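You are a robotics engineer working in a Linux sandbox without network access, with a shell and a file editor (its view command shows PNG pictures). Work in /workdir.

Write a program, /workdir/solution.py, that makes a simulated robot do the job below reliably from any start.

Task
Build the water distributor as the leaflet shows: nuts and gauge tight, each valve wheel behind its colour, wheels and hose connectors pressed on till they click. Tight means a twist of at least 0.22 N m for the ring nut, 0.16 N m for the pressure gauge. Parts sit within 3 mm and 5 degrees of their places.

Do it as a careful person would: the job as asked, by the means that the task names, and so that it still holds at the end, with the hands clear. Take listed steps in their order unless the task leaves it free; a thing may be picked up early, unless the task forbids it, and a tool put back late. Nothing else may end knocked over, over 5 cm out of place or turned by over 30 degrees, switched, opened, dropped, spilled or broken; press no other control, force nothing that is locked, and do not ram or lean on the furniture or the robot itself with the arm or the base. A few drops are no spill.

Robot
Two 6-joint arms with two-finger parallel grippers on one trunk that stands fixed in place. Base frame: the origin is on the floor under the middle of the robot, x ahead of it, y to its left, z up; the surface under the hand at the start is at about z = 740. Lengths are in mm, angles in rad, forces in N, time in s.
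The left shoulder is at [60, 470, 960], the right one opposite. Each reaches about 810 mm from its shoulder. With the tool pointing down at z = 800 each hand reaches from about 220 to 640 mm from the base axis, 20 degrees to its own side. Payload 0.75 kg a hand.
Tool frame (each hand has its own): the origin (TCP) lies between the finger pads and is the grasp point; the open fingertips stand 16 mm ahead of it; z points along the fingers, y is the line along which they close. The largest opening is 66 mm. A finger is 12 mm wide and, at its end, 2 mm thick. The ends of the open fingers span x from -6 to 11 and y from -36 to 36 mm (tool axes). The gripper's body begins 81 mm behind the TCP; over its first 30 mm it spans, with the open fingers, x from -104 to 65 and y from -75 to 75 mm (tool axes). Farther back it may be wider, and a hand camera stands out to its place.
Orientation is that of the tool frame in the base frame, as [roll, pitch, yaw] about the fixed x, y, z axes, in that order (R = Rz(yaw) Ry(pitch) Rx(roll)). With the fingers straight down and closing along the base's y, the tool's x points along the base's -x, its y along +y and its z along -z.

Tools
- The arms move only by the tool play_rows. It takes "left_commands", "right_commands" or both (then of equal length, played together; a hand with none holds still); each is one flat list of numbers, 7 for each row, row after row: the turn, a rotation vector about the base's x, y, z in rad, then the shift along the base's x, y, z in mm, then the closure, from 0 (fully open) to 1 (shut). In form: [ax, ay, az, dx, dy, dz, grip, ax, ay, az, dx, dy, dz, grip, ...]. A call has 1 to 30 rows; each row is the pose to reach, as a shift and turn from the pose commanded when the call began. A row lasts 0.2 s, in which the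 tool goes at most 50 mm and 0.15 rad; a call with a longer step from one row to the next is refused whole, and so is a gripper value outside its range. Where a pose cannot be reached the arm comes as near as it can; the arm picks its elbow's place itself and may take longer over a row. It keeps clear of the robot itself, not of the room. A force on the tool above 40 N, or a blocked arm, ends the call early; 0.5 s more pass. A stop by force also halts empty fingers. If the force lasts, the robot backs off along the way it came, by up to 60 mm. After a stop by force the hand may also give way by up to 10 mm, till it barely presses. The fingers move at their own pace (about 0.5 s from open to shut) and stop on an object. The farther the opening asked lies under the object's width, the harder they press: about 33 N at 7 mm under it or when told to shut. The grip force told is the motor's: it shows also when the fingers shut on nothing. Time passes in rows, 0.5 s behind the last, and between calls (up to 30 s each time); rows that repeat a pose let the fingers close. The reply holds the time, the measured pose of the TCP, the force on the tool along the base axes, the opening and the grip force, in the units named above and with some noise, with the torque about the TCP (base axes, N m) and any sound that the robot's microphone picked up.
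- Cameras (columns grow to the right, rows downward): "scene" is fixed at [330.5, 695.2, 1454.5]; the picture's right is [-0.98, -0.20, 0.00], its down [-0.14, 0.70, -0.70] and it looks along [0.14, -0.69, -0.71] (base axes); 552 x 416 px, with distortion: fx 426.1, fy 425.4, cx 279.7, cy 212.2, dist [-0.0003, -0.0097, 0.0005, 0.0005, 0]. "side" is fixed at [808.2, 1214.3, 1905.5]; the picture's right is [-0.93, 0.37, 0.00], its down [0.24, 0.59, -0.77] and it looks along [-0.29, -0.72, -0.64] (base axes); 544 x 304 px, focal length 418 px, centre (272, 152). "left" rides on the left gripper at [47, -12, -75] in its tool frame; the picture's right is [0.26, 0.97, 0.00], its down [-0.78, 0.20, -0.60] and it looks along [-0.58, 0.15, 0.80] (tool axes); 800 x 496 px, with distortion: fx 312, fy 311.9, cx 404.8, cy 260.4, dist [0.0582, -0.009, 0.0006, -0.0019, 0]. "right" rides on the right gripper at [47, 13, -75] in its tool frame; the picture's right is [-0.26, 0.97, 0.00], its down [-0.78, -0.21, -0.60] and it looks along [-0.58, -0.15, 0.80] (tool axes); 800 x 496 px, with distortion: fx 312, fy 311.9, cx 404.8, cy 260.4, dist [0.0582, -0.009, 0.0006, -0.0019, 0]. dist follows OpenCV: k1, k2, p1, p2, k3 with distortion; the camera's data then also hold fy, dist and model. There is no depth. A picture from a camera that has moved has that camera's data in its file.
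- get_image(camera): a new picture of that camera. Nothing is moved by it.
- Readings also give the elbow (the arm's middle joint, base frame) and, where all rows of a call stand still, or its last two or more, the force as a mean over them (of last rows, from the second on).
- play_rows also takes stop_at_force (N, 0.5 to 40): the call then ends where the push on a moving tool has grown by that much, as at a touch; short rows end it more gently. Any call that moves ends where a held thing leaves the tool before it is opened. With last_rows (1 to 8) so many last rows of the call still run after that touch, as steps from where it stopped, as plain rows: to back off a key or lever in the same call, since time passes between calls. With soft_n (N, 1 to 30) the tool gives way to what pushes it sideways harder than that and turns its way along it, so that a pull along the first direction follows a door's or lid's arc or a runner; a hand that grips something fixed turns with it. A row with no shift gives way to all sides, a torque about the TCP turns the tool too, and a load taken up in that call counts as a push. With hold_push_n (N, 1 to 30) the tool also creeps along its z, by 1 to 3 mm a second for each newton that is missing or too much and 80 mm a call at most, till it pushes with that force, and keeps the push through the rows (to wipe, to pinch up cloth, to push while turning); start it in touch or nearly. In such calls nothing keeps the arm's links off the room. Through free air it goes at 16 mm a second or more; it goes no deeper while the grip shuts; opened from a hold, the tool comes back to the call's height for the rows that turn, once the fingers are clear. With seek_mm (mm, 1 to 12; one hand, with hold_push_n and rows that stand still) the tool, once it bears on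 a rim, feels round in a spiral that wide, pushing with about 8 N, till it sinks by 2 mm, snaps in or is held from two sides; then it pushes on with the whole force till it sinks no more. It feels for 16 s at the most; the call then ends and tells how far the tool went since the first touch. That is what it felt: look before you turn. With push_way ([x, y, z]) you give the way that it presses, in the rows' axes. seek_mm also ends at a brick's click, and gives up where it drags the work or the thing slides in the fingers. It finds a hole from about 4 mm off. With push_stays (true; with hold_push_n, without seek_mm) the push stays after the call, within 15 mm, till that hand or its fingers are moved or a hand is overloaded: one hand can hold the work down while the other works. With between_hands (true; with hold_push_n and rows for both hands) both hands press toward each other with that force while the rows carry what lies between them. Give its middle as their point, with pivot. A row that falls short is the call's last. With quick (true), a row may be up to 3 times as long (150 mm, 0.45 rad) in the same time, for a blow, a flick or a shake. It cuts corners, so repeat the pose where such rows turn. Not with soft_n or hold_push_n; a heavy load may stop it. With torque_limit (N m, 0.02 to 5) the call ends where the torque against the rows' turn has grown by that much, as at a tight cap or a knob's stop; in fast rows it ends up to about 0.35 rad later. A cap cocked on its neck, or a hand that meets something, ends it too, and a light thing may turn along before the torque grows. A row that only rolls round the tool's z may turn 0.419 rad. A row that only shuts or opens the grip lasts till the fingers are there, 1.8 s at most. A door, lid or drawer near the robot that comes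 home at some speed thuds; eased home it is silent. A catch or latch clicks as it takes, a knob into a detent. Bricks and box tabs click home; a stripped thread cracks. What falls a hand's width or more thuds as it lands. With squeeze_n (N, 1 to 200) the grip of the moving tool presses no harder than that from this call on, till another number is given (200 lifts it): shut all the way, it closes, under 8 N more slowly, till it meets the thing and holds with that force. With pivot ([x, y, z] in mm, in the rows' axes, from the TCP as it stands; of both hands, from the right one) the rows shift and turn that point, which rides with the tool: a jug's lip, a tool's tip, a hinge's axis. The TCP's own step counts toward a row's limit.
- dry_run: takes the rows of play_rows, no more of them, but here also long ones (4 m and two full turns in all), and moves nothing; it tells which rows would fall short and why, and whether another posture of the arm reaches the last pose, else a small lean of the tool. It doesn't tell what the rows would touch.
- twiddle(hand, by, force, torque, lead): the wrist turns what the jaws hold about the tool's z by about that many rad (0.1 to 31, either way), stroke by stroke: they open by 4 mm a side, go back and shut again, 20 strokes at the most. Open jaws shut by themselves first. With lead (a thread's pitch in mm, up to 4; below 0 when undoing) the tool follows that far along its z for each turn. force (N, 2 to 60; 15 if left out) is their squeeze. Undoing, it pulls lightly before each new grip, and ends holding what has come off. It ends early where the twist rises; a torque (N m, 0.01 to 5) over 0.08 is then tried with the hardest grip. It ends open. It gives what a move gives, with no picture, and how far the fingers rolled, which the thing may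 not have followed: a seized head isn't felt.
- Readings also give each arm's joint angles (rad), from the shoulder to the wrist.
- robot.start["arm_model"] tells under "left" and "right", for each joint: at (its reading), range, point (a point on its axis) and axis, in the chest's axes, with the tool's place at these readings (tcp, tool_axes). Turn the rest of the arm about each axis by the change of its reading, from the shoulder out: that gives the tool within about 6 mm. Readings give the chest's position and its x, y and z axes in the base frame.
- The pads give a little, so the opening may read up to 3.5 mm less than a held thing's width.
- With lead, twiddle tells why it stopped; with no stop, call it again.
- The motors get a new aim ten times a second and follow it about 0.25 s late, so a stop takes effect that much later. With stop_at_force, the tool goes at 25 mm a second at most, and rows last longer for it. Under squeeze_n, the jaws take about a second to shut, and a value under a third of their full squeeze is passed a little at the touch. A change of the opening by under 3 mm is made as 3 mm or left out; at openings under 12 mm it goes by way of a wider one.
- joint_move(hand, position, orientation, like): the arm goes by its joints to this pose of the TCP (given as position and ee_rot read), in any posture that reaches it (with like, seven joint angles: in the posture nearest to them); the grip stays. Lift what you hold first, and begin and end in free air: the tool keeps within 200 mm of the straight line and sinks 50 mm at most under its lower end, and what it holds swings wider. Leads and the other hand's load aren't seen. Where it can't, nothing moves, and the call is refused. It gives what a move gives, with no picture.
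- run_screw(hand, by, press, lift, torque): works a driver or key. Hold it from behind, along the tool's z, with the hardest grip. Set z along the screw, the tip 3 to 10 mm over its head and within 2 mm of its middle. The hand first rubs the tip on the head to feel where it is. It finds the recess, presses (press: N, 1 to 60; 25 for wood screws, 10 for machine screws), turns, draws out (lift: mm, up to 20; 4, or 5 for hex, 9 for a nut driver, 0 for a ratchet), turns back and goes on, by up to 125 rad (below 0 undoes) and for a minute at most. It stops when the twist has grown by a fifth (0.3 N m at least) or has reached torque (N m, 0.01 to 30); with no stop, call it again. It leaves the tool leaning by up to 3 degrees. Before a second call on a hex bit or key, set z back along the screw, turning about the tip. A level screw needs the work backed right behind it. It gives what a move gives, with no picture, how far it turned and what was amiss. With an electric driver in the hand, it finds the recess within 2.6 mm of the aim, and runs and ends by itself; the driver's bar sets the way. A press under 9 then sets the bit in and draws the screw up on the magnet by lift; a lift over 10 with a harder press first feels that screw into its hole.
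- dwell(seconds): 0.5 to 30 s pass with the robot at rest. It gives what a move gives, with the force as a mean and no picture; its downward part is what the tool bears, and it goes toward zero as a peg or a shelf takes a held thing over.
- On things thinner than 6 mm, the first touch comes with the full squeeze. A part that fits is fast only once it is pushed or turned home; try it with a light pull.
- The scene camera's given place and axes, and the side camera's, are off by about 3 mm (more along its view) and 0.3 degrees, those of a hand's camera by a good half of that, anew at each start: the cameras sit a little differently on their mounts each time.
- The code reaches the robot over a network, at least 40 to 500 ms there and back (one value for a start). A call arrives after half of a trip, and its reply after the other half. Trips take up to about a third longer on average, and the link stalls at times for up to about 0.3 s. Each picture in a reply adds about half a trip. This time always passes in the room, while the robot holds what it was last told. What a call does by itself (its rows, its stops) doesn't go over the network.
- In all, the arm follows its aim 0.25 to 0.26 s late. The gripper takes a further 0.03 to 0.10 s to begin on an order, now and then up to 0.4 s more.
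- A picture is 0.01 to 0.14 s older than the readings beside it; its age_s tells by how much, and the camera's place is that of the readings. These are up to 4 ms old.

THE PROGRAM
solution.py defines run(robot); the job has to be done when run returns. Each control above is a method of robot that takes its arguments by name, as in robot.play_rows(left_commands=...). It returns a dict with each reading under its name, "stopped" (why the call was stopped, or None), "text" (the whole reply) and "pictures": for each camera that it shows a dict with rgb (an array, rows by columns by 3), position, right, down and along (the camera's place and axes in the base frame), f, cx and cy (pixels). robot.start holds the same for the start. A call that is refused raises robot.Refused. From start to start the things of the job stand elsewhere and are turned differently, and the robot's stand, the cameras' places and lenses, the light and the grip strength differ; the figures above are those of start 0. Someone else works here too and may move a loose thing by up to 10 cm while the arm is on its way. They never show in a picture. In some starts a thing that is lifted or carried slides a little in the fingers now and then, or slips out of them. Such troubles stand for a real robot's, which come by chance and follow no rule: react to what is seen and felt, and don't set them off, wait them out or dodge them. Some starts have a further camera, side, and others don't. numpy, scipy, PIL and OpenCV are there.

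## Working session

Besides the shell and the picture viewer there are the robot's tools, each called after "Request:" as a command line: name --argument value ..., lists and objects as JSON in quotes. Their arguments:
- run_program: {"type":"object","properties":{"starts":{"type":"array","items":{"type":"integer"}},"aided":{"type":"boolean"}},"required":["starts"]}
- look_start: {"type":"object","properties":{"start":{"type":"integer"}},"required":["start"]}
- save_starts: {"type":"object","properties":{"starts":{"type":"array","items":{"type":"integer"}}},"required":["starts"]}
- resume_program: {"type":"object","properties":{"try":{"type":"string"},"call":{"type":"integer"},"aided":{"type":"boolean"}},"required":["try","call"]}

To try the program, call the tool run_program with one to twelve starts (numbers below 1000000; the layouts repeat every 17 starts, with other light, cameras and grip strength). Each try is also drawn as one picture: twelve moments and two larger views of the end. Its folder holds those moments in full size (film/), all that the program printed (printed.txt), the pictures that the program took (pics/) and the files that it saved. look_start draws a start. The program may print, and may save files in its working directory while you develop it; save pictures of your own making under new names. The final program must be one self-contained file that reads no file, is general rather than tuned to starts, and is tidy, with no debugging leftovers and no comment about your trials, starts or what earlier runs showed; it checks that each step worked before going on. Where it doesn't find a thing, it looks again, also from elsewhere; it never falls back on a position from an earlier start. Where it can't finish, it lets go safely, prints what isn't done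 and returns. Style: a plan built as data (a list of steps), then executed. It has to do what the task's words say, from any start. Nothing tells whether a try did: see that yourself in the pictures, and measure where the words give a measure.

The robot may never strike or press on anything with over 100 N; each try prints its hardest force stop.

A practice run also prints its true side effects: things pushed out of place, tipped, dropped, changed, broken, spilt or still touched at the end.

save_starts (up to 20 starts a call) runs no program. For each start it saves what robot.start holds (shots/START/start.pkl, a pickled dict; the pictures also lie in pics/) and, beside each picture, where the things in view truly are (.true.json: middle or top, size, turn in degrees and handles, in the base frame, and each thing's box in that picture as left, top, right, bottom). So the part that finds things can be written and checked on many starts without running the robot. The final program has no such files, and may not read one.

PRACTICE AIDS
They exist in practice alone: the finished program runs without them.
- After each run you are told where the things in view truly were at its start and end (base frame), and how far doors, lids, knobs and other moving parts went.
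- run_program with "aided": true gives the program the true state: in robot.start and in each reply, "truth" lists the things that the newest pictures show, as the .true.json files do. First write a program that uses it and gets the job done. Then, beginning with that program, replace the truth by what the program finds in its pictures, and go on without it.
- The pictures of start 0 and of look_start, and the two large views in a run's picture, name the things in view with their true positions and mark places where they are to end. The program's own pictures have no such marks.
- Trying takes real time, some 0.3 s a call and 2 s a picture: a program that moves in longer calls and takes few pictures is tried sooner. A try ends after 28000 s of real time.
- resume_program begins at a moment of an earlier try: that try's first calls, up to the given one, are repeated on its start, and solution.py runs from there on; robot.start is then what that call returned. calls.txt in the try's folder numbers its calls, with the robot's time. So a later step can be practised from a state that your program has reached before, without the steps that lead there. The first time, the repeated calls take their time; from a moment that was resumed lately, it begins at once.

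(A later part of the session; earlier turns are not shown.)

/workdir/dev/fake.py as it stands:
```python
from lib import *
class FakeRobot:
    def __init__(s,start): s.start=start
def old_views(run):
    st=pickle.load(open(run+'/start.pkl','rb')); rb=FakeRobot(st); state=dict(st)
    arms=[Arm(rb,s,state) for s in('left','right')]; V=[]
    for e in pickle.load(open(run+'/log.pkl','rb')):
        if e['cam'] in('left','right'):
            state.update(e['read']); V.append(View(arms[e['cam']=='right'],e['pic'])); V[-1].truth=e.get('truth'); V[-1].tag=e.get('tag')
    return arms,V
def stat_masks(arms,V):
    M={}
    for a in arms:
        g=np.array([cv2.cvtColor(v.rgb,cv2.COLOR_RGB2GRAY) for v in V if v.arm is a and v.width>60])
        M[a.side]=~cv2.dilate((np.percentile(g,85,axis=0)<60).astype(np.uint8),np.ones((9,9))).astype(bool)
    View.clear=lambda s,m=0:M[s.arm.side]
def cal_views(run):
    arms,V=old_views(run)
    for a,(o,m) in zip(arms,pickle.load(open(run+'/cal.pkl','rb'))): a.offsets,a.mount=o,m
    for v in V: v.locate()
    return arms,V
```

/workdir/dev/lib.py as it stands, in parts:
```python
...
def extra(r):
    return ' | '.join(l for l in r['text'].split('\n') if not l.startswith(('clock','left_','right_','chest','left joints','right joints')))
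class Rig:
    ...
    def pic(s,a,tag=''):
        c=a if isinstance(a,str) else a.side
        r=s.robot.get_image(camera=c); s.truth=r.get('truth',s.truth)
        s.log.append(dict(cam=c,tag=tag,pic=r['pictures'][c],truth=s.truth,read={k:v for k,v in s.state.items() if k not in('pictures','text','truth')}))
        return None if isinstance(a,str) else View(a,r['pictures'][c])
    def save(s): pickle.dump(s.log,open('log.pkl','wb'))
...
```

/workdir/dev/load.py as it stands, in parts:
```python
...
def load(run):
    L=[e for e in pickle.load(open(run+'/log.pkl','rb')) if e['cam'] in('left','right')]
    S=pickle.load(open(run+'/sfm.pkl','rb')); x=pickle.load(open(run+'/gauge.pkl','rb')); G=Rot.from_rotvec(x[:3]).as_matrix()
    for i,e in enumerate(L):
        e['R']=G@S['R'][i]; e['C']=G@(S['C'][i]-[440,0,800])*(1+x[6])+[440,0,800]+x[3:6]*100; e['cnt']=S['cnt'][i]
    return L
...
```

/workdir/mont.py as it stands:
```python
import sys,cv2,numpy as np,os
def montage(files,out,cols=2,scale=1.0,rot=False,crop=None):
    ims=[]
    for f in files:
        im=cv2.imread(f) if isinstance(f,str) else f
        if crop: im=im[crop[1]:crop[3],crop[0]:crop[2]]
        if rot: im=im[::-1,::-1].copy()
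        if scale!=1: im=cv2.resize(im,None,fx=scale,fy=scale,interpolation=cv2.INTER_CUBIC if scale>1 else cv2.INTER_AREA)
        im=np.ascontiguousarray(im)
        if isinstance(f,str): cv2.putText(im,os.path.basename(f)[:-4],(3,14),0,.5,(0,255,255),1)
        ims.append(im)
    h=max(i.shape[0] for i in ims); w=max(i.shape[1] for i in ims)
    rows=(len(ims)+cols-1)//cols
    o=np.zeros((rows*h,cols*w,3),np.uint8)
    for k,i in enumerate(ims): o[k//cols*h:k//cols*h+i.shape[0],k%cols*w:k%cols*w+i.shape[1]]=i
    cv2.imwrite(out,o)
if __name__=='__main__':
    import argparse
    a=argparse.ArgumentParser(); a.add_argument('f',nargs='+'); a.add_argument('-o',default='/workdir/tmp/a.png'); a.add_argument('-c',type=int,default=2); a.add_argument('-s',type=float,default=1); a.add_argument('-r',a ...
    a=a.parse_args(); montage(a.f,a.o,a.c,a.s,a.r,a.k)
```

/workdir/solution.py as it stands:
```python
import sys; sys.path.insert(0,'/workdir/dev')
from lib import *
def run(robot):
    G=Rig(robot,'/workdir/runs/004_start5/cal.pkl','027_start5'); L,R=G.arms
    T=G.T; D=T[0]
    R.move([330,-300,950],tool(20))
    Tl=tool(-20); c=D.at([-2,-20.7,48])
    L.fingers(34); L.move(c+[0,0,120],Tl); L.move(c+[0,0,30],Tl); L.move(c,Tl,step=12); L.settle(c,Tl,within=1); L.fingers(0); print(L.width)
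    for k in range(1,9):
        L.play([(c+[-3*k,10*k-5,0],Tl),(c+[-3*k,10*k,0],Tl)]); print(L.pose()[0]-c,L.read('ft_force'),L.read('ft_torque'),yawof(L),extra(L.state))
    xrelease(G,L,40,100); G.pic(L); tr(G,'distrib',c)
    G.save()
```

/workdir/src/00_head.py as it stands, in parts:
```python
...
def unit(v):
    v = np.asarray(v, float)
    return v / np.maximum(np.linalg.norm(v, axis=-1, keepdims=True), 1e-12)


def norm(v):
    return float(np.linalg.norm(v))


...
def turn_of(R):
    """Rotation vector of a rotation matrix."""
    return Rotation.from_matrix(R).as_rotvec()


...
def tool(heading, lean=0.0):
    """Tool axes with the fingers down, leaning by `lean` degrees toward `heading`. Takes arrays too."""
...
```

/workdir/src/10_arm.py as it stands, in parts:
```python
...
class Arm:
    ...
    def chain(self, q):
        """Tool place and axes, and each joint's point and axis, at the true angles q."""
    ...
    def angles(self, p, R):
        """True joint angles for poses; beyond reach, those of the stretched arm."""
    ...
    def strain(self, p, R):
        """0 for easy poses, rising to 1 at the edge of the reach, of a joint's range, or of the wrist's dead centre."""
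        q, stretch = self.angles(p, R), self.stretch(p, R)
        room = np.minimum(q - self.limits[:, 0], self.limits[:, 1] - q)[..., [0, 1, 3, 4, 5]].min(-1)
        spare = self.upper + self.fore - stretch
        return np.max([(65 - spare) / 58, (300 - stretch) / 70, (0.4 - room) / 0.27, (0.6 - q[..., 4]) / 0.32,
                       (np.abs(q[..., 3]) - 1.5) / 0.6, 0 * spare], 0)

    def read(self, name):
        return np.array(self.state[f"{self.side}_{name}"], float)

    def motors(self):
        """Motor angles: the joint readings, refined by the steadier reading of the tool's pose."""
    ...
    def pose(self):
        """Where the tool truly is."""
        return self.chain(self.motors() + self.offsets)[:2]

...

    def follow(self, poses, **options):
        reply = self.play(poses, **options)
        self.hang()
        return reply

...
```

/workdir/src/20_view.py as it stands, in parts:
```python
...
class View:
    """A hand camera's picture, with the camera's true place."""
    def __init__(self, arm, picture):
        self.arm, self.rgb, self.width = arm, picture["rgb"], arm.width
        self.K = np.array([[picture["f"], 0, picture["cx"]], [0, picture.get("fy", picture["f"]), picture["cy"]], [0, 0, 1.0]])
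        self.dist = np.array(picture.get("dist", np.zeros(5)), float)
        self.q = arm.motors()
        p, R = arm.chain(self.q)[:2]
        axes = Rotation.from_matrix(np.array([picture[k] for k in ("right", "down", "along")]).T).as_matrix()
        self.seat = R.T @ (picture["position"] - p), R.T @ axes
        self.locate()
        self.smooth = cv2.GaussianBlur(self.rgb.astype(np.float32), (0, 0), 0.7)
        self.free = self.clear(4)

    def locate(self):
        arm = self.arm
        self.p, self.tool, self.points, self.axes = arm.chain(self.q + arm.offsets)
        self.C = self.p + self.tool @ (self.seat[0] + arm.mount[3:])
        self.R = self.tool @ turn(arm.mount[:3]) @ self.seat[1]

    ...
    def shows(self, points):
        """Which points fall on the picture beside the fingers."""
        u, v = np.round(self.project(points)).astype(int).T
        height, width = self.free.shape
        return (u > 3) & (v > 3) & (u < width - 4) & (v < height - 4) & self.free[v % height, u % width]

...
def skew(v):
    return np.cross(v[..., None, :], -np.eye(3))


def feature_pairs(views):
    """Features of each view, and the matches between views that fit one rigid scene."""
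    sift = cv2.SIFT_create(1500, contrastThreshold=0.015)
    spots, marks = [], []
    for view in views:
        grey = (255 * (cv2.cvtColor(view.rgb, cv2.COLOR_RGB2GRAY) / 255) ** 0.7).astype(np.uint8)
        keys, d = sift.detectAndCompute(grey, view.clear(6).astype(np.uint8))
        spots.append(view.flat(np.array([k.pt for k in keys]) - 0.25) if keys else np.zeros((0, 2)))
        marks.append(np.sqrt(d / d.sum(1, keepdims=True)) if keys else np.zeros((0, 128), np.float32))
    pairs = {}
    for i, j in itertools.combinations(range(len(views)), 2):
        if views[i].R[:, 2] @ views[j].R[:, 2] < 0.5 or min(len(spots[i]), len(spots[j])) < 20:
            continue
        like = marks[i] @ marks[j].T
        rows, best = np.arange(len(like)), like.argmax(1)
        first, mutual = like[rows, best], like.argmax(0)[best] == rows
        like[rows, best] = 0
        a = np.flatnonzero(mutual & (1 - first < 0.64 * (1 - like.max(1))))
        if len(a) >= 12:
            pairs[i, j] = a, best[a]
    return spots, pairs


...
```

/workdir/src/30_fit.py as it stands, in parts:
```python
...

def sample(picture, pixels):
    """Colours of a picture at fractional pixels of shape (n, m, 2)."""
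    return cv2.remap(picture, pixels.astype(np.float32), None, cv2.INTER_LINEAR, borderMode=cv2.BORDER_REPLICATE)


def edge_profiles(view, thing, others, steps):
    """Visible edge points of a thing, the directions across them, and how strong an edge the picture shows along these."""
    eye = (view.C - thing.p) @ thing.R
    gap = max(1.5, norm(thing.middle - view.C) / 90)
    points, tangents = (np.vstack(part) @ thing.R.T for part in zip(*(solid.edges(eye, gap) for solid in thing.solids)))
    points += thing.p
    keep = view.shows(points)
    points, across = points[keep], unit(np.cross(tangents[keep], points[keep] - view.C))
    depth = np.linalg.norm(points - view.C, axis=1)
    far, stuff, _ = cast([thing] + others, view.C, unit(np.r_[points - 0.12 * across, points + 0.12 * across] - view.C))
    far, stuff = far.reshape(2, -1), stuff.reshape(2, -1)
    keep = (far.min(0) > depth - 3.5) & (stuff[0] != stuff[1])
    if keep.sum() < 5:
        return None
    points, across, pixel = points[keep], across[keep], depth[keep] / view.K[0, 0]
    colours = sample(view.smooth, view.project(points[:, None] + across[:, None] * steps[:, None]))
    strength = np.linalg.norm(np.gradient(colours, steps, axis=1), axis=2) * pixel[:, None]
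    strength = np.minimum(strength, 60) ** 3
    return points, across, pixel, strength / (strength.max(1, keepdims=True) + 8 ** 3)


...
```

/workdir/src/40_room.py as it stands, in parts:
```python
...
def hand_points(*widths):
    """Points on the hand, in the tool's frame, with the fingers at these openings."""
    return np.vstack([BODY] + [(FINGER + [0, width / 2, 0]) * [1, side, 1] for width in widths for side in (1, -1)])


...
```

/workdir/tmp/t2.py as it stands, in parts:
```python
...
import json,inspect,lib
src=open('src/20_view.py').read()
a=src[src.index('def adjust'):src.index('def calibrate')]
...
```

```bash
cd /workdir && cat runs/004_start5/solution.py; python3 - <<'E'
import pickle,numpy as np
np.set_printoptions(precision=1,suppress=True,linewidth=200)
for s in range(25):
    st=pickle.load(open(f'/workdir/shots/{s}/start.pkl','rb'))
    print(s,np.array(st['left_position']),np.array(st['left_ee_rot']),np.array(st['right_position']),np.array(st['right_ee_rot']),st['chest position'],st['left_width'],list(st['pictures']))
E
```

```text
import sys; sys.path.insert(0,'/workdir/dev')
from base import *
from kin import *
def run(robot):
    D=Dev(robot); rng=np.random.default_rng(1)
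    c=np.array(D.truth[0]['centre']); print(D.truth[0])
    for h,o,sg in (('left','right',1),('right','left',-1)):
        K=Kin(robot.start['arm_model'][h])
        D.goto(o,[300,-sg*400,950],DOWN)
        n=0
        while n<36:
            tgt=c+[rng.uniform(-60,40),rng.uniform(-100,100)+sg*40,0]
            yaw=-sg*45+rng.uniform(-90,90); tilt=rng.uniform(-35,35); roll=rng.uniform(-8,8)
            R=Rz(yaw)@Ry(-tilt)@Rx(roll)@DOWN
            dist=rng.uniform(130,260)
            ray=np.array([-0.25,0,1.]); ray/=np.linalg.norm(ray)
            p=tgt-R@(ray*dist)-R@np.array([47,0,-75])
            if K.reach(p,R)>585 or p[2]<835 or p[0]>c[0]+40: continue
            q=K.ik(p,R,K.q0)
            if q is None or abs(q[5])>2.6 or abs(q[3])>1.2 or q[4]<0.4: continue
            D.goto(h,p,R,hold=2); D.pic(h); n+=1
            if n%6==0: D.pic('scene')
    D.save(); pickle.dump(robot.start,open('start.pkl','wb'))
0 [ 282.1   67.3 1085.8] [ 3.1 -0.   3.1] [ 356.6 -216.7  992.1] [-3.1 -0.  -3.1] [-0.1, -0.1, 959.9] 65.9 ['scene', 'right', 'left', 'side']
1 [332.2 120.1 985.7] [ 3.1 -0.   3.1] [ 308.8 -172.  1084.9] [-3.1 -0.  -3.1] [-0.1, 0.1, 960.1] 66.1 ['scene', 'right', 'left', 'side']
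2 [ 360.4  211.8 1001.7] [ 3.1 -0.   3.1] [ 337.3 -100.8 1037.5] [-3.1 -0.  -3.1] [0.1, 0.0, 960.2] 66.0 ['scene', 'right', 'left', 'side']
3 [335.7 109.4 982. ] [ 3.1 -0.   3.1] [ 322.1 -144.6 1028.2] [-3.1 -0.  -3.1] [0.0, -0.2, 960.0] 66.0 ['scene', 'right', 'left', 'side']
4 [ 410.   254.9 1015.2] [ 3.1 -0.   3.1] [ 271.5  -99.  1068.5] [-3.1 -0.  -3.1] [0.1, 0.0, 960.0] 66.0 ['scene', 'right', 'left', 'side']
5 [451.4 298.7 980.7] [ 3.1 -0.   3.1] [ 338.2  -99.4 1037.7] [-3.1 -0.  -3.1] [0.0, 0.1, 959.8] 66.0 ['scene', 'right', 'left', 'side']
6 [ 322.3  145.4 1032.9] [ 3.1 -0.   3.1] [ 269.5 -103.2 1059.4] [-3.1 -0.  -3.1] [0.0, -0.2, 959.9] 66.1 ['scene', 'right', 'left', 'side']
7 [ 313.2  165.3 1078. ] [ 3.1 -0.   3.1] [ 306.8 -174.9 1067.2] [-3.1 -0.  -3.1] [0.3, -0.0, 960.0] 66.0 ['scene', 'right', 'left', 'side']
8 [ 269.6  107.  1074.4] [ 3.1 -0.   3.1] [ 317.2 -155.8 1034.3] [-3.1 -0.  -3.1] [0.2, -0.1, 960.1] 66.0 ['scene', 'right', 'left', 'side']
9 [ 385.1  269.7 1073.2] [ 3.1 -0.   3.1] [ 386.4 -154.8  958.5] [-3.1 -0.  -3.1] [0.1, 0.1, 960.0] 66.0 ['scene', 'right', 'left', 'side']
10 [ 326.2  137.3 1028.3] [ 3.1 -0.   3.1] [ 319.2 -151.2 1065.6] [-3.1 -0.  -3.1] [0.1, 0.0, 960.0] 65.9 ['scene', 'right', 'left', 'side']
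11 [385.2 161.4 978.9] [ 3.1 -0.   3.1] [ 314.5 -161.9 1071.1] [-3.1 -0.  -3.1] [0.1, -0.2, 959.9] 66.0 ['scene', 'right', 'left', 'side']
12 [ 280.8   66.9 1047.3] [ 3.1 -0.   3.1] [ 343.4 -237.4 1033.7] [-3.1 -0.  -3.1] [0.1, -0.2, 960.0] 66.0 ['scene', 'right', 'left', 'side']
13 [ 259.2  129.5 1087.4] [ 3.1 -0.   3.1] [ 335.5 -107.4 1038.3] [-3.1 -0.  -3.1] [0.0, 0.2, 960.0] 66.0 ['scene', 'right', 'left', 'side']
14 [ 279.6   75.1 1049.3] [ 3.1 -0.   3.1] [ 416.8 -323.5 1009.9] [-3.1 -0.  -3.1] [-0.1, 0.0, 960.1] 66.0 ['scene', 'right', 'left', 'side']
15 [ 277.7   81.1 1077.6] [ 3.1 -0.   3.1] [ 265.7 -113.5 1077.2] [-3.1 -0.  -3.1] [0.2, 0.1, 959.9] 66.0 ['scene', 'right', 'left', 'side']
16 [331.5 121.2 984.9] [ 3.1 -0.   3.1] [ 392.6 -266.9  995.1] [-3.1 -0.  -3.1] [-0.0, -0.0, 960.0] 65.9 ['scene', 'right', 'left', 'side']
17 [ 341.7   90.7 1042.2] [ 3.1 -0.   3.1] [ 345.3 -234.6  997.1] [-3.1 -0.  -3.1] [0.0, -0.1, 960.0] 65.9 ['scene', 'right', 'left', 'side']
18 [ 330.6  125.5 1045.6] [ 3.1 -0.   3.1] [ 368.3 -196.4 1028.7] [-3.1 -0.  -3.1] [0.0, 0.0, 960.1] 66.1 ['scene', 'right', 'left', 'side']
19 [369.7 194.5 986.8] [ 3.1 -0.   3.1] [ 333.1 -114.1  998.7] [-3.1 -0.  -3.1] [0.1, -0.0, 959.9] 66.0 ['scene', 'right', 'left', 'side']
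20 [ 332.6  120.4 1018.3] [ 3.1 -0.   3.1] [ 323.4 -141.4 1059.3] [-3.1 -0.  -3.1] [0.1, 0.1, 959.9] 65.9 ['scene', 'right', 'left', 'side']
21 [ 356.4  218.7 1069.5] [ 3.1 -0.   3.1] [ 341.1  -87.2 1018.6] [-3.1 -0.  -3.1] [0.1, 0.0, 959.9] 65.9 ['scene', 'right', 'left', 'side']
22 [ 351.4  227.6 1043.7] [ 3.1 -0.   3.1] [ 328.8 -127.9 1023.1] [-3.1 -0.  -3.1] [0.1, 0.0, 960.0] 65.9 ['scene', 'right', 'left', 'side']
23 [ 271.4  100.7 1079.3] [ 3.1 -0.   3.1] [ 386.3 -153.9  958.8] [-3.1 -0.  -3.1] [0.0, 0.0, 959.8] 65.9 ['scene', 'right', 'left', 'side']
24 [ 373.   187.8 1018.4] [ 3.1 -0.   3.1] [ 369.5 -193.4 1022.1] [-3.1 -0.  -3.1] [0.0, 0.1, 960.0] 66.0 ['scene', 'right', 'left', 'side']
```

```bash
cd /workdir && cat > dev/design.py <<'E'
import sys; sys.path.insert(0,'/workdir/dev')
from lib import *
from fake import FakeRobot
rng=np.random.default_rng(int(sys.argv[1])); N=int(sys.argv[2])
st=pickle.load(open('/workdir/shots/0/start.pkl','rb')); arms=[Arm(FakeRobot(st),s,dict(st)) for s in('left','right')]
V0=[View(a,st['pictures'][a.side]) for a in arms]
# synthetic points
P=np.vstack([rng.uniform([440,-170,748],[570,170,790],(45,3)),rng.uniform([280,-400,742],[650,420,770],(35,3))]); t=rng.uniform(20,250,50); P=np.vstack([P,np.c_[680+.5*t,rng.uniform(-220,220,50),740+t*.87]])
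gx,gy=np.mgrid[240:761:40,-480:521:40]; Gd=np.c_[gx.ravel(),gy.ravel(),np.full(gx.size,755)]
HP=hand_points(66)
def mk(k,c):
    sg=1-2*k; v=V0[k]; R=tool(sg*c[3],c[4]); p=np.array([c[0],sg*c[1],c[2]],float); a=arms[k]
    if a.strain(p,R)>.75: return
    W=p+HP@R.T
    if W[:,2].min()<875 or (W[:,0]-.4*(W[:,2]-740)).max()>510: return
    v.q=a.angles(p,R); v.locate()
    vis=v.shows(P)&(np.linalg.norm(P-v.C,axis=1)<480); d=P-v.C; cc=d@v.R; J=np.concatenate([np.broadcast_to(np.eye(2),(len(P),2,2)),-(cc[:,:2]/cc[:,2:])[...,None]],2)*(312/cc[:,2])[:,None,None]@v.R.T*vis[:,None,None]/.6
    A=np.concatenate([J@skew(d),-J],2); ch=np.zeros((6,24)); o=12*k
    ch[:3,o:o+6],ch[3:,o:o+6]=v.axes.T,np.cross(v.axes,v.C-v.points).T; ch[:3,o+6:o+9]=ch[3:,o+9:o+12]=v.tool
    A=A.reshape(-1,6); B=np.zeros((len(P),2,len(P),3)); B[np.arange(len(P)),:,np.arange(len(P))]=J; B=B.reshape(2*len(P),-1)
    M=np.c_[A@ch,B]; Wb=np.diag(np.r_[rad([.05]*3),[.25]*3]**-2); AM=A.T@M
    H=M.T@M-AM.T@np.linalg.solve(A.T@A+Wb,AM)
    e=Gd-v.C; cov=v.shows(Gd)*np.clip(330/np.linalg.norm(e,axis=1),0,1)**2*(unit(e)[:,2]<-.5)
    return H.astype(np.float32),cov,v.q.copy()
C=[];
while len(C)<350:
    c=np.array([rng.integers(22,50)*10,rng.integers(-8,50)*10,rng.integers(89,101)*10,rng.integers(-14,10)*10,rng.integers(-8,9)*5])
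    a=mk(0,c)
    if a is None: continue
    b=mk(1,c)
    if b is None: continue
    C.append((c,a[0]+b[0],a[1]+b[1],a[2]))
spread=np.r_[rad([2,1,1,3,3,3]),rad([.25]*3),[2.5]*3]; H0=np.diag(np.r_[np.tile(spread,2)**-2,np.full(3*len(P),1e-4)])
# work poses: tip relative to the scene points around the distributor
Js=[]
for k in(0,1):
    for (x,y,h,l) in((520,60,-40,25),(560,40,-70,35),(560,40,-10,35),(330,50,-50,0),(450,350,0,0),(480,120,60,0),(480,120,-120,0)):
        sg=1-2*k; p=np.array([x,sg*y,790.]); q=arms[k].angles(p,tool(sg*h,l)); p,R,pt,ax=arms[k].chain(q); J=np.zeros((3,len(H0))); J[:,12*k:12*k+6]=np.cross(ax,p-pt).T
        near=np.argsort(np.linalg.norm(P-p,axis=1))[:6]
        for i in near: J[:,24+3*i:27+3*i]-=np.eye(3)/6
        Js.append(J)
Js=np.vstack(Js)
from scipy.linalg import cho_factor,cho_solve
def parts(H,cov): return np.sqrt((Js*cho_solve(cho_factor(H),Js.T).T).sum()/len(Js)),np.mean(1/(cov+.4)**1.5)
def cost(H,cov): a,b=parts(H,cov); return np.log(a)+.6*np.log(b)
S=[]
for it in range(N*3):
    if len(S)==N: S.pop(0)
    H=H0+sum((C[i][1].astype(float) for i in S),0*H0)+1e-3*np.eye(len(H0)); cov=sum(C[i][2] for i in S)
    def cs(i):
        try: return cost(H+C[i][1],cov+C[i][2])
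        except Exception: return 1e9
    S.append(min((i for i in range(len(C)) if i not in S),key=cs))
H=H0+sum(C[i][1].astype(float) for i in S)+1e-3*np.eye(len(H0)); cov=sum(C[i][2] for i in S); print(parts(H,cov))
q0=arms[0].angles(np.array([330,150,1030.]),DOWN); qe=arms[0].angles(np.array([280,420,960.]),DOWN); w=np.array([2.5,2,2,1,1,1])
L=lambda o:sum(np.abs((a-b)*w).max() for a,b in zip([q0]+[C[i][3] for i in o],[C[i][3] for i in o]+[qe]))
for it in range(20000):
    i,j=sorted(rng.integers(0,N+1,2)); o=S[:i]+S[i:j][::-1]+S[j:]
    if L(o)<L(S)+.3*(1-it/15000)*rng.exponential(): S=o
print(L(S)); print([tuple(int(v) for v in C[i][0]) for i in S]); np.set_printoptions(precision=0); print(cov.reshape(gx.shape)[::-1,::-1].round().astype(int))
E
time python3 dev/design.py 0 15
```

```text
(np.float64(0.23400748682691558), np.float64(0.07172430883502517))
16.34870479071946
[(240, 260, 930, -10, 15), (490, 200, 950, -30, 35), (470, 160, 960, -50, 35), (480, 410, 910, -100, -20), (460, 430, 950, -110, -10), (480, 330, 960, -60, -10), (490, 20, 940, -90, 30), (390, 60, 980, -140, -25), (360, 220, 960, -80, -35), (340, 210, 960, -120, -40), (290, 290, 1000, -100, -35), (440, -20, 980, -10, 30), (430, 60, 920, 40, -15), (440, 260, 960, 10, -25), (490, 380, 890, 90, -40)]
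[[ 2  2  3  3  3  2  2  4  4  5  3  4  4  4  4  4  3  5  4  4  2  2  3  3  3  2]
 [ 2  3  4  4  4  3  5  5  5  5  4  4  5  7  5  4  4  5  5  5  5  3  4  4  4  3]
 [ 3  4  4  5  4  6  7  6  6  6  6  6  6  8  6  6  6  6  6  6  7  6  5  5  4  4]
 [ 3  4  4  5  5  7  8  7  7  7  8  7  7  8  7  8  8  7  7  7  8  7  5  5  4  4]
 [ 3  4  5  6  6  7  8  8  9  8  9 11  9  9  9 10 10  8  9  8  8  7  6  6  5  4]
 [ 4  6  6  6  6  8  8  9  9  9 12 12 10 11 10 12 12  9  9  9  8  8  6  6  6  5]
 [ 3  5  6  8  8  9  8  9  9  9 10 11 12 10 12 11  9  9  9  9  8  9  8  7  6  5]
 [ 4  4  5  8  9  8  8  9  9  7  7  7  8  8  8  8  7  7 10  9  8  8  9  8  5  4]
 [ 4  4  4  6  8  8  9  8 10  8  9  9  9  7  9  9  9  9 10  8  9  8  8  6  4  4]
 [ 3  4  6  4  7  9  9 10  8 11  9  9  8  9  8  8  9 11  9 10  9  9  7  4  6  4]
 [ 4  5  6  5  6  8  9 10 11  9  8  8  6  9  7  8  9  9 11 10  9  8  6  5  6  5]
 [ 3  4  5  5  5  7  9  9 11 10  7  8  7  7  7  8  7 10 11  9  9  7  5  5  5  4]
 [ 3  4  5  4  5  6  7  9  8  7  8  7  6  5  6  7  8  7  8  9  7  6  5  4  5  4]
 [ 2  3  3  3  5  6  5  5  6  6  5  4  4  2  4  4  5  6  6  5  5  5  5  3  4  3]]
real	0m30.575s
user	0m58.219s
sys	0m0.419s
```

```bash
cd /workdir && df -h . | tail -1 && python3 - <<'E'
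s=open('src/10_arm.py').read()
s=s.replace('''    def follow(self''','''    def arc(self, *stops):
        """Poses along the way that turns all joints evenly from here through these poses, easing in at the end."""
        q, way = self.motors() + self.offsets, []
        for stop in stops:
            goal = self.angles(*stop)
            n = int(norm((goal - q) * [14, 14, 9, 9, 9, 9])) * 3 + 3
            way += [self.chain(q + (goal - q) * (i + 1) / n)[:2] for i in range(n)]
            q = goal
        kept = [self.pose()]
        for i, (p, R) in enumerate(way):
            pace = min(1.0, 0.25 * min(len(kept), 1 + (len(way) - 1 - i) / 4))
            if max(norm(p - kept[-1][0]) / 30, norm(turn_of(R @ kept[-1][1].T)) / 0.095) > pace or i == len(way) - 1:
                kept.append((p, R))
        return kept[1:]

    def follow(self''')
open('src/10_arm.py','w').write(s)
s=open('src/20_view.py').read()
s=s.replace('''        self.smooth = cv2.GaussianBlur(self.rgb.astype(np.float32), (0, 0), 0.7)
''','')
open('src/20_view.py','w').write(s)
s=open('src/30_fit.py').read()
a=s.index('def sample('); b=s.index('def edge_profiles')
s=s[:a]+'''def sample(picture, pixels):
    """Smoothed colours of a picture at fractional pixels of shape (n, m, 2)."""
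    pixels = np.clip(pixels, 0, np.array(picture.shape[1::-1]) - 1)
    low, high = np.maximum(pixels.min((0, 1)).astype(int) - 3, 0), pixels.max((0, 1)).astype(int) + 5
    patch = cv2.GaussianBlur(picture[low[1]:high[1], low[0]:high[0]].astype(np.float32), (0, 0), 0.7)
    return cv2.remap(patch, (pixels - low).astype(np.float32), None, cv2.INTER_LINEAR, borderMode=cv2.BORDER_REPLICATE)


'''+s[b:]
s=s.replace('view.smooth','view.rgb')
open('src/30_fit.py','w').write(s)
E
cat > dev/sv.py <<'E'
SURVEY=[(240, 260, 930, -10, 15), (490, 200, 950, -30, 35), (470, 160, 960, -50, 35), (480, 410, 910, -100, -20), (460, 430, 950, -110, -10), (480, 330, 960, -60, -10), (490, 20, 940, -90, 30), (390, 60, 980, -140, -25), (360, 220, 960, -80, -35), (340, 210, 960, -120, -40), (290, 290, 1000, -100, -35), (440, -20, 980, -10, 30), (430, 60, 920, 40, -15), (440, 260, 960, 10, -25), (490, 380, 890, 90, -40)]
E
cat > solution.py <<'E'
import sys; sys.path.insert(0,'/workdir/dev')
from lib import *
from sv import SURVEY
def run(robot):
    G=Rig(robot)
    park=lambda sg:(np.array([270,sg*420,960.]),tool(0))
    R=G.arms[1]; R.follow(R.arc(park(-1)))
    for A,sg in zip(G.arms,(1,-1)):
        for x,y,z,h,l in SURVEY[::sg]:
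            w=A.arc((np.array([x,sg*y,z],float),tool(sg*h,l))); low=min((p+hand_points(66)@Rr.T)[:,2].min() for p,Rr in w)
            r=A.follow(w,rest=2); G.pic(A); print(len(w),'%.0f'%low,A.pose()[0]-w[-1][0],G.state['clock'],extra(r))
        A.follow(A.arc(park(sg)))
    G.pic('scene'); G.save()
E
```

```text
/dev/vda        252G  2.3G   79G   3% /
```

Request:
run_program --starts '[4]' --aided true

```text
start 4: the program ran to its end; ended at 130 s after 64 calls; force stops 0; side effects: none; picture: runs/029_start4/film.png
truly, at the start (base frame, mm): water distributor middle [601.0, 82.0, 767.0], turned -90.0 degrees; valve insert middle [637.0, 334.0, 761.0], turned 87.0 degrees; valve insert middle [398.0, 372.0, 761.0], turned 34.0 degrees; valve insert middle [369.0, -9.0, 761.0], turned -22.0 degrees; valve insert middle [734.0, 313.0, 761.0], turned 6.0 degrees; ring nut middle [420.0, 93.0, 747.0], turned -21.0 degrees; ring nut middle [489.0, 46.0, 747.0], turned -61.0 degrees; ring nut middle [486.0, -142.0, 747.0], turned -66.0 degrees; ring nut middle [394.0, -127.0, 747.0], turned -81.0 degrees; pressure gauge middle [440.0, 440.0, 755.0], turned -98.0 degrees; red valve wheel middle [675.0, 450.0, 749.0], turned -76.0 degrees; blue valve wheel middle [491.0, 365.0, 749.0], turned -79.0 degrees; yellow valve wheel middle [586.0, 350.0, 749.0], turned -94.0 degrees; white valve wheel middle [502.0, 460.0, 749.0], turned 61.0 degrees; hose connector middle [476.0, -61.0, 762.0], turned -90.0 degrees; hose connector middle [431.0, -226.0, 762.0], turned -113.0 degrees
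truly, at the end (base frame, mm): water distributor middle [601.0, 82.0, 767.0], turned -90.0 degrees; valve insert middle [637.0, 334.0, 761.0], turned 87.0 degrees; valve insert middle [398.0, 372.0, 761.0], turned 34.0 degrees; valve insert middle [369.0, -9.0, 761.0], turned -22.0 degrees; valve insert middle [734.0, 313.0, 761.0], turned 6.0 degrees; ring nut middle [420.0, 93.0, 747.0], turned -21.0 degrees; ring nut middle [489.0, 46.0, 747.0], turned -61.0 degrees; ring nut middle [486.0, -142.0, 747.0], turned -66.0 degrees; ring nut middle [394.0, -127.0, 747.0], turned -81.0 degrees; pressure gauge middle [440.0, 440.0, 755.0], turned -98.0 degrees; red valve wheel middle [675.0, 450.0, 749.0], turned -76.0 degrees; blue valve wheel middle [491.0, 365.0, 749.0], turned -79.0 degrees; yellow valve wheel middle [586.0, 350.0, 749.0], turned -94.0 degrees; white valve wheel middle [502.0, 460.0, 749.0], turned 61.0 degrees; hose connector middle [476.0, -61.0, 762.0], turned -90.0 degrees; hose connector middle [431.0, -226.0, 762.0], turned -113.0 degrees
```

```bash
cd /workdir && d=$(ls -d runs/*/ | tail -1); cat ${d}out.txt; python3 mont.py -r -c 5 -s 0.4 $(ls ${d}pics/*left.png ${d}pics/*right.png | grep -v /000_)
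```

```text
10 912 [ 1.35 -1.08 -2.6 ] 7.0 
12 911 [ 0.23 -0.19  2.12] 10.9 
6 935 [0.26 2.05 0.73] 13.5 
15 887 [-1.88 -0.47 -1.71] 18.1 
6 897 [ 0.11  0.82 -0.7 ] 20.7 
12 933 [-0.75  0.3  -0.61] 24.6 
12 920 [-0.61 -1.98  0.11] 28.4 
15 914 [0.29 0.21 1.1 ] 32.9 
14 945 [-1.16  0.07  1.42] 37.2 
10 944 [ 0.31  0.54 -0.07] 40.8 
6 951 [-0.76  0.31 -0.07] 43.5 
20 958 [ 0.42 -1.1  -0.5 ] 49.0 
14 903 [-0.99  0.38 -2.01] 53.2 
9 904 [-0.22  1.11  1.19] 56.6 
17 876 [-0.06  0.19  0.68] 61.5 
19 876 [-2.18  0.42 -0.11] 71.5 
16 877 [ 0.45 -1.52 -1.6 ] 76.2 
10 904 [ 1.72  0.12 -0.08] 79.6 
14 903 [ 0.13  0.92 -3.7 ] 83.9 
20 955 [0.88 1.27 0.73] 89.4 
7 946 [ 0.71 -2.08 -1.07] 92.2 
10 943 [-0.5  -0.47  0.25] 96.1 
13 945 [ 0.29  1.29 -1.3 ] 100.2 
15 914 [1.68 2.68 3.43] 104.7 
13 923 [-0.21  0.08  0.4 ] 108.8 
12 934 [0.47 0.99 0.  ] 112.6 
6 894 [-0.17 -2.13 -1.49] 115.3 
16 886 [2.33 1.62 0.71] 120.0 
7 932 [0.33 1.18 0.11] 122.9 
11 912 [ 0.6  -1.19 -0.88] 126.5 
```

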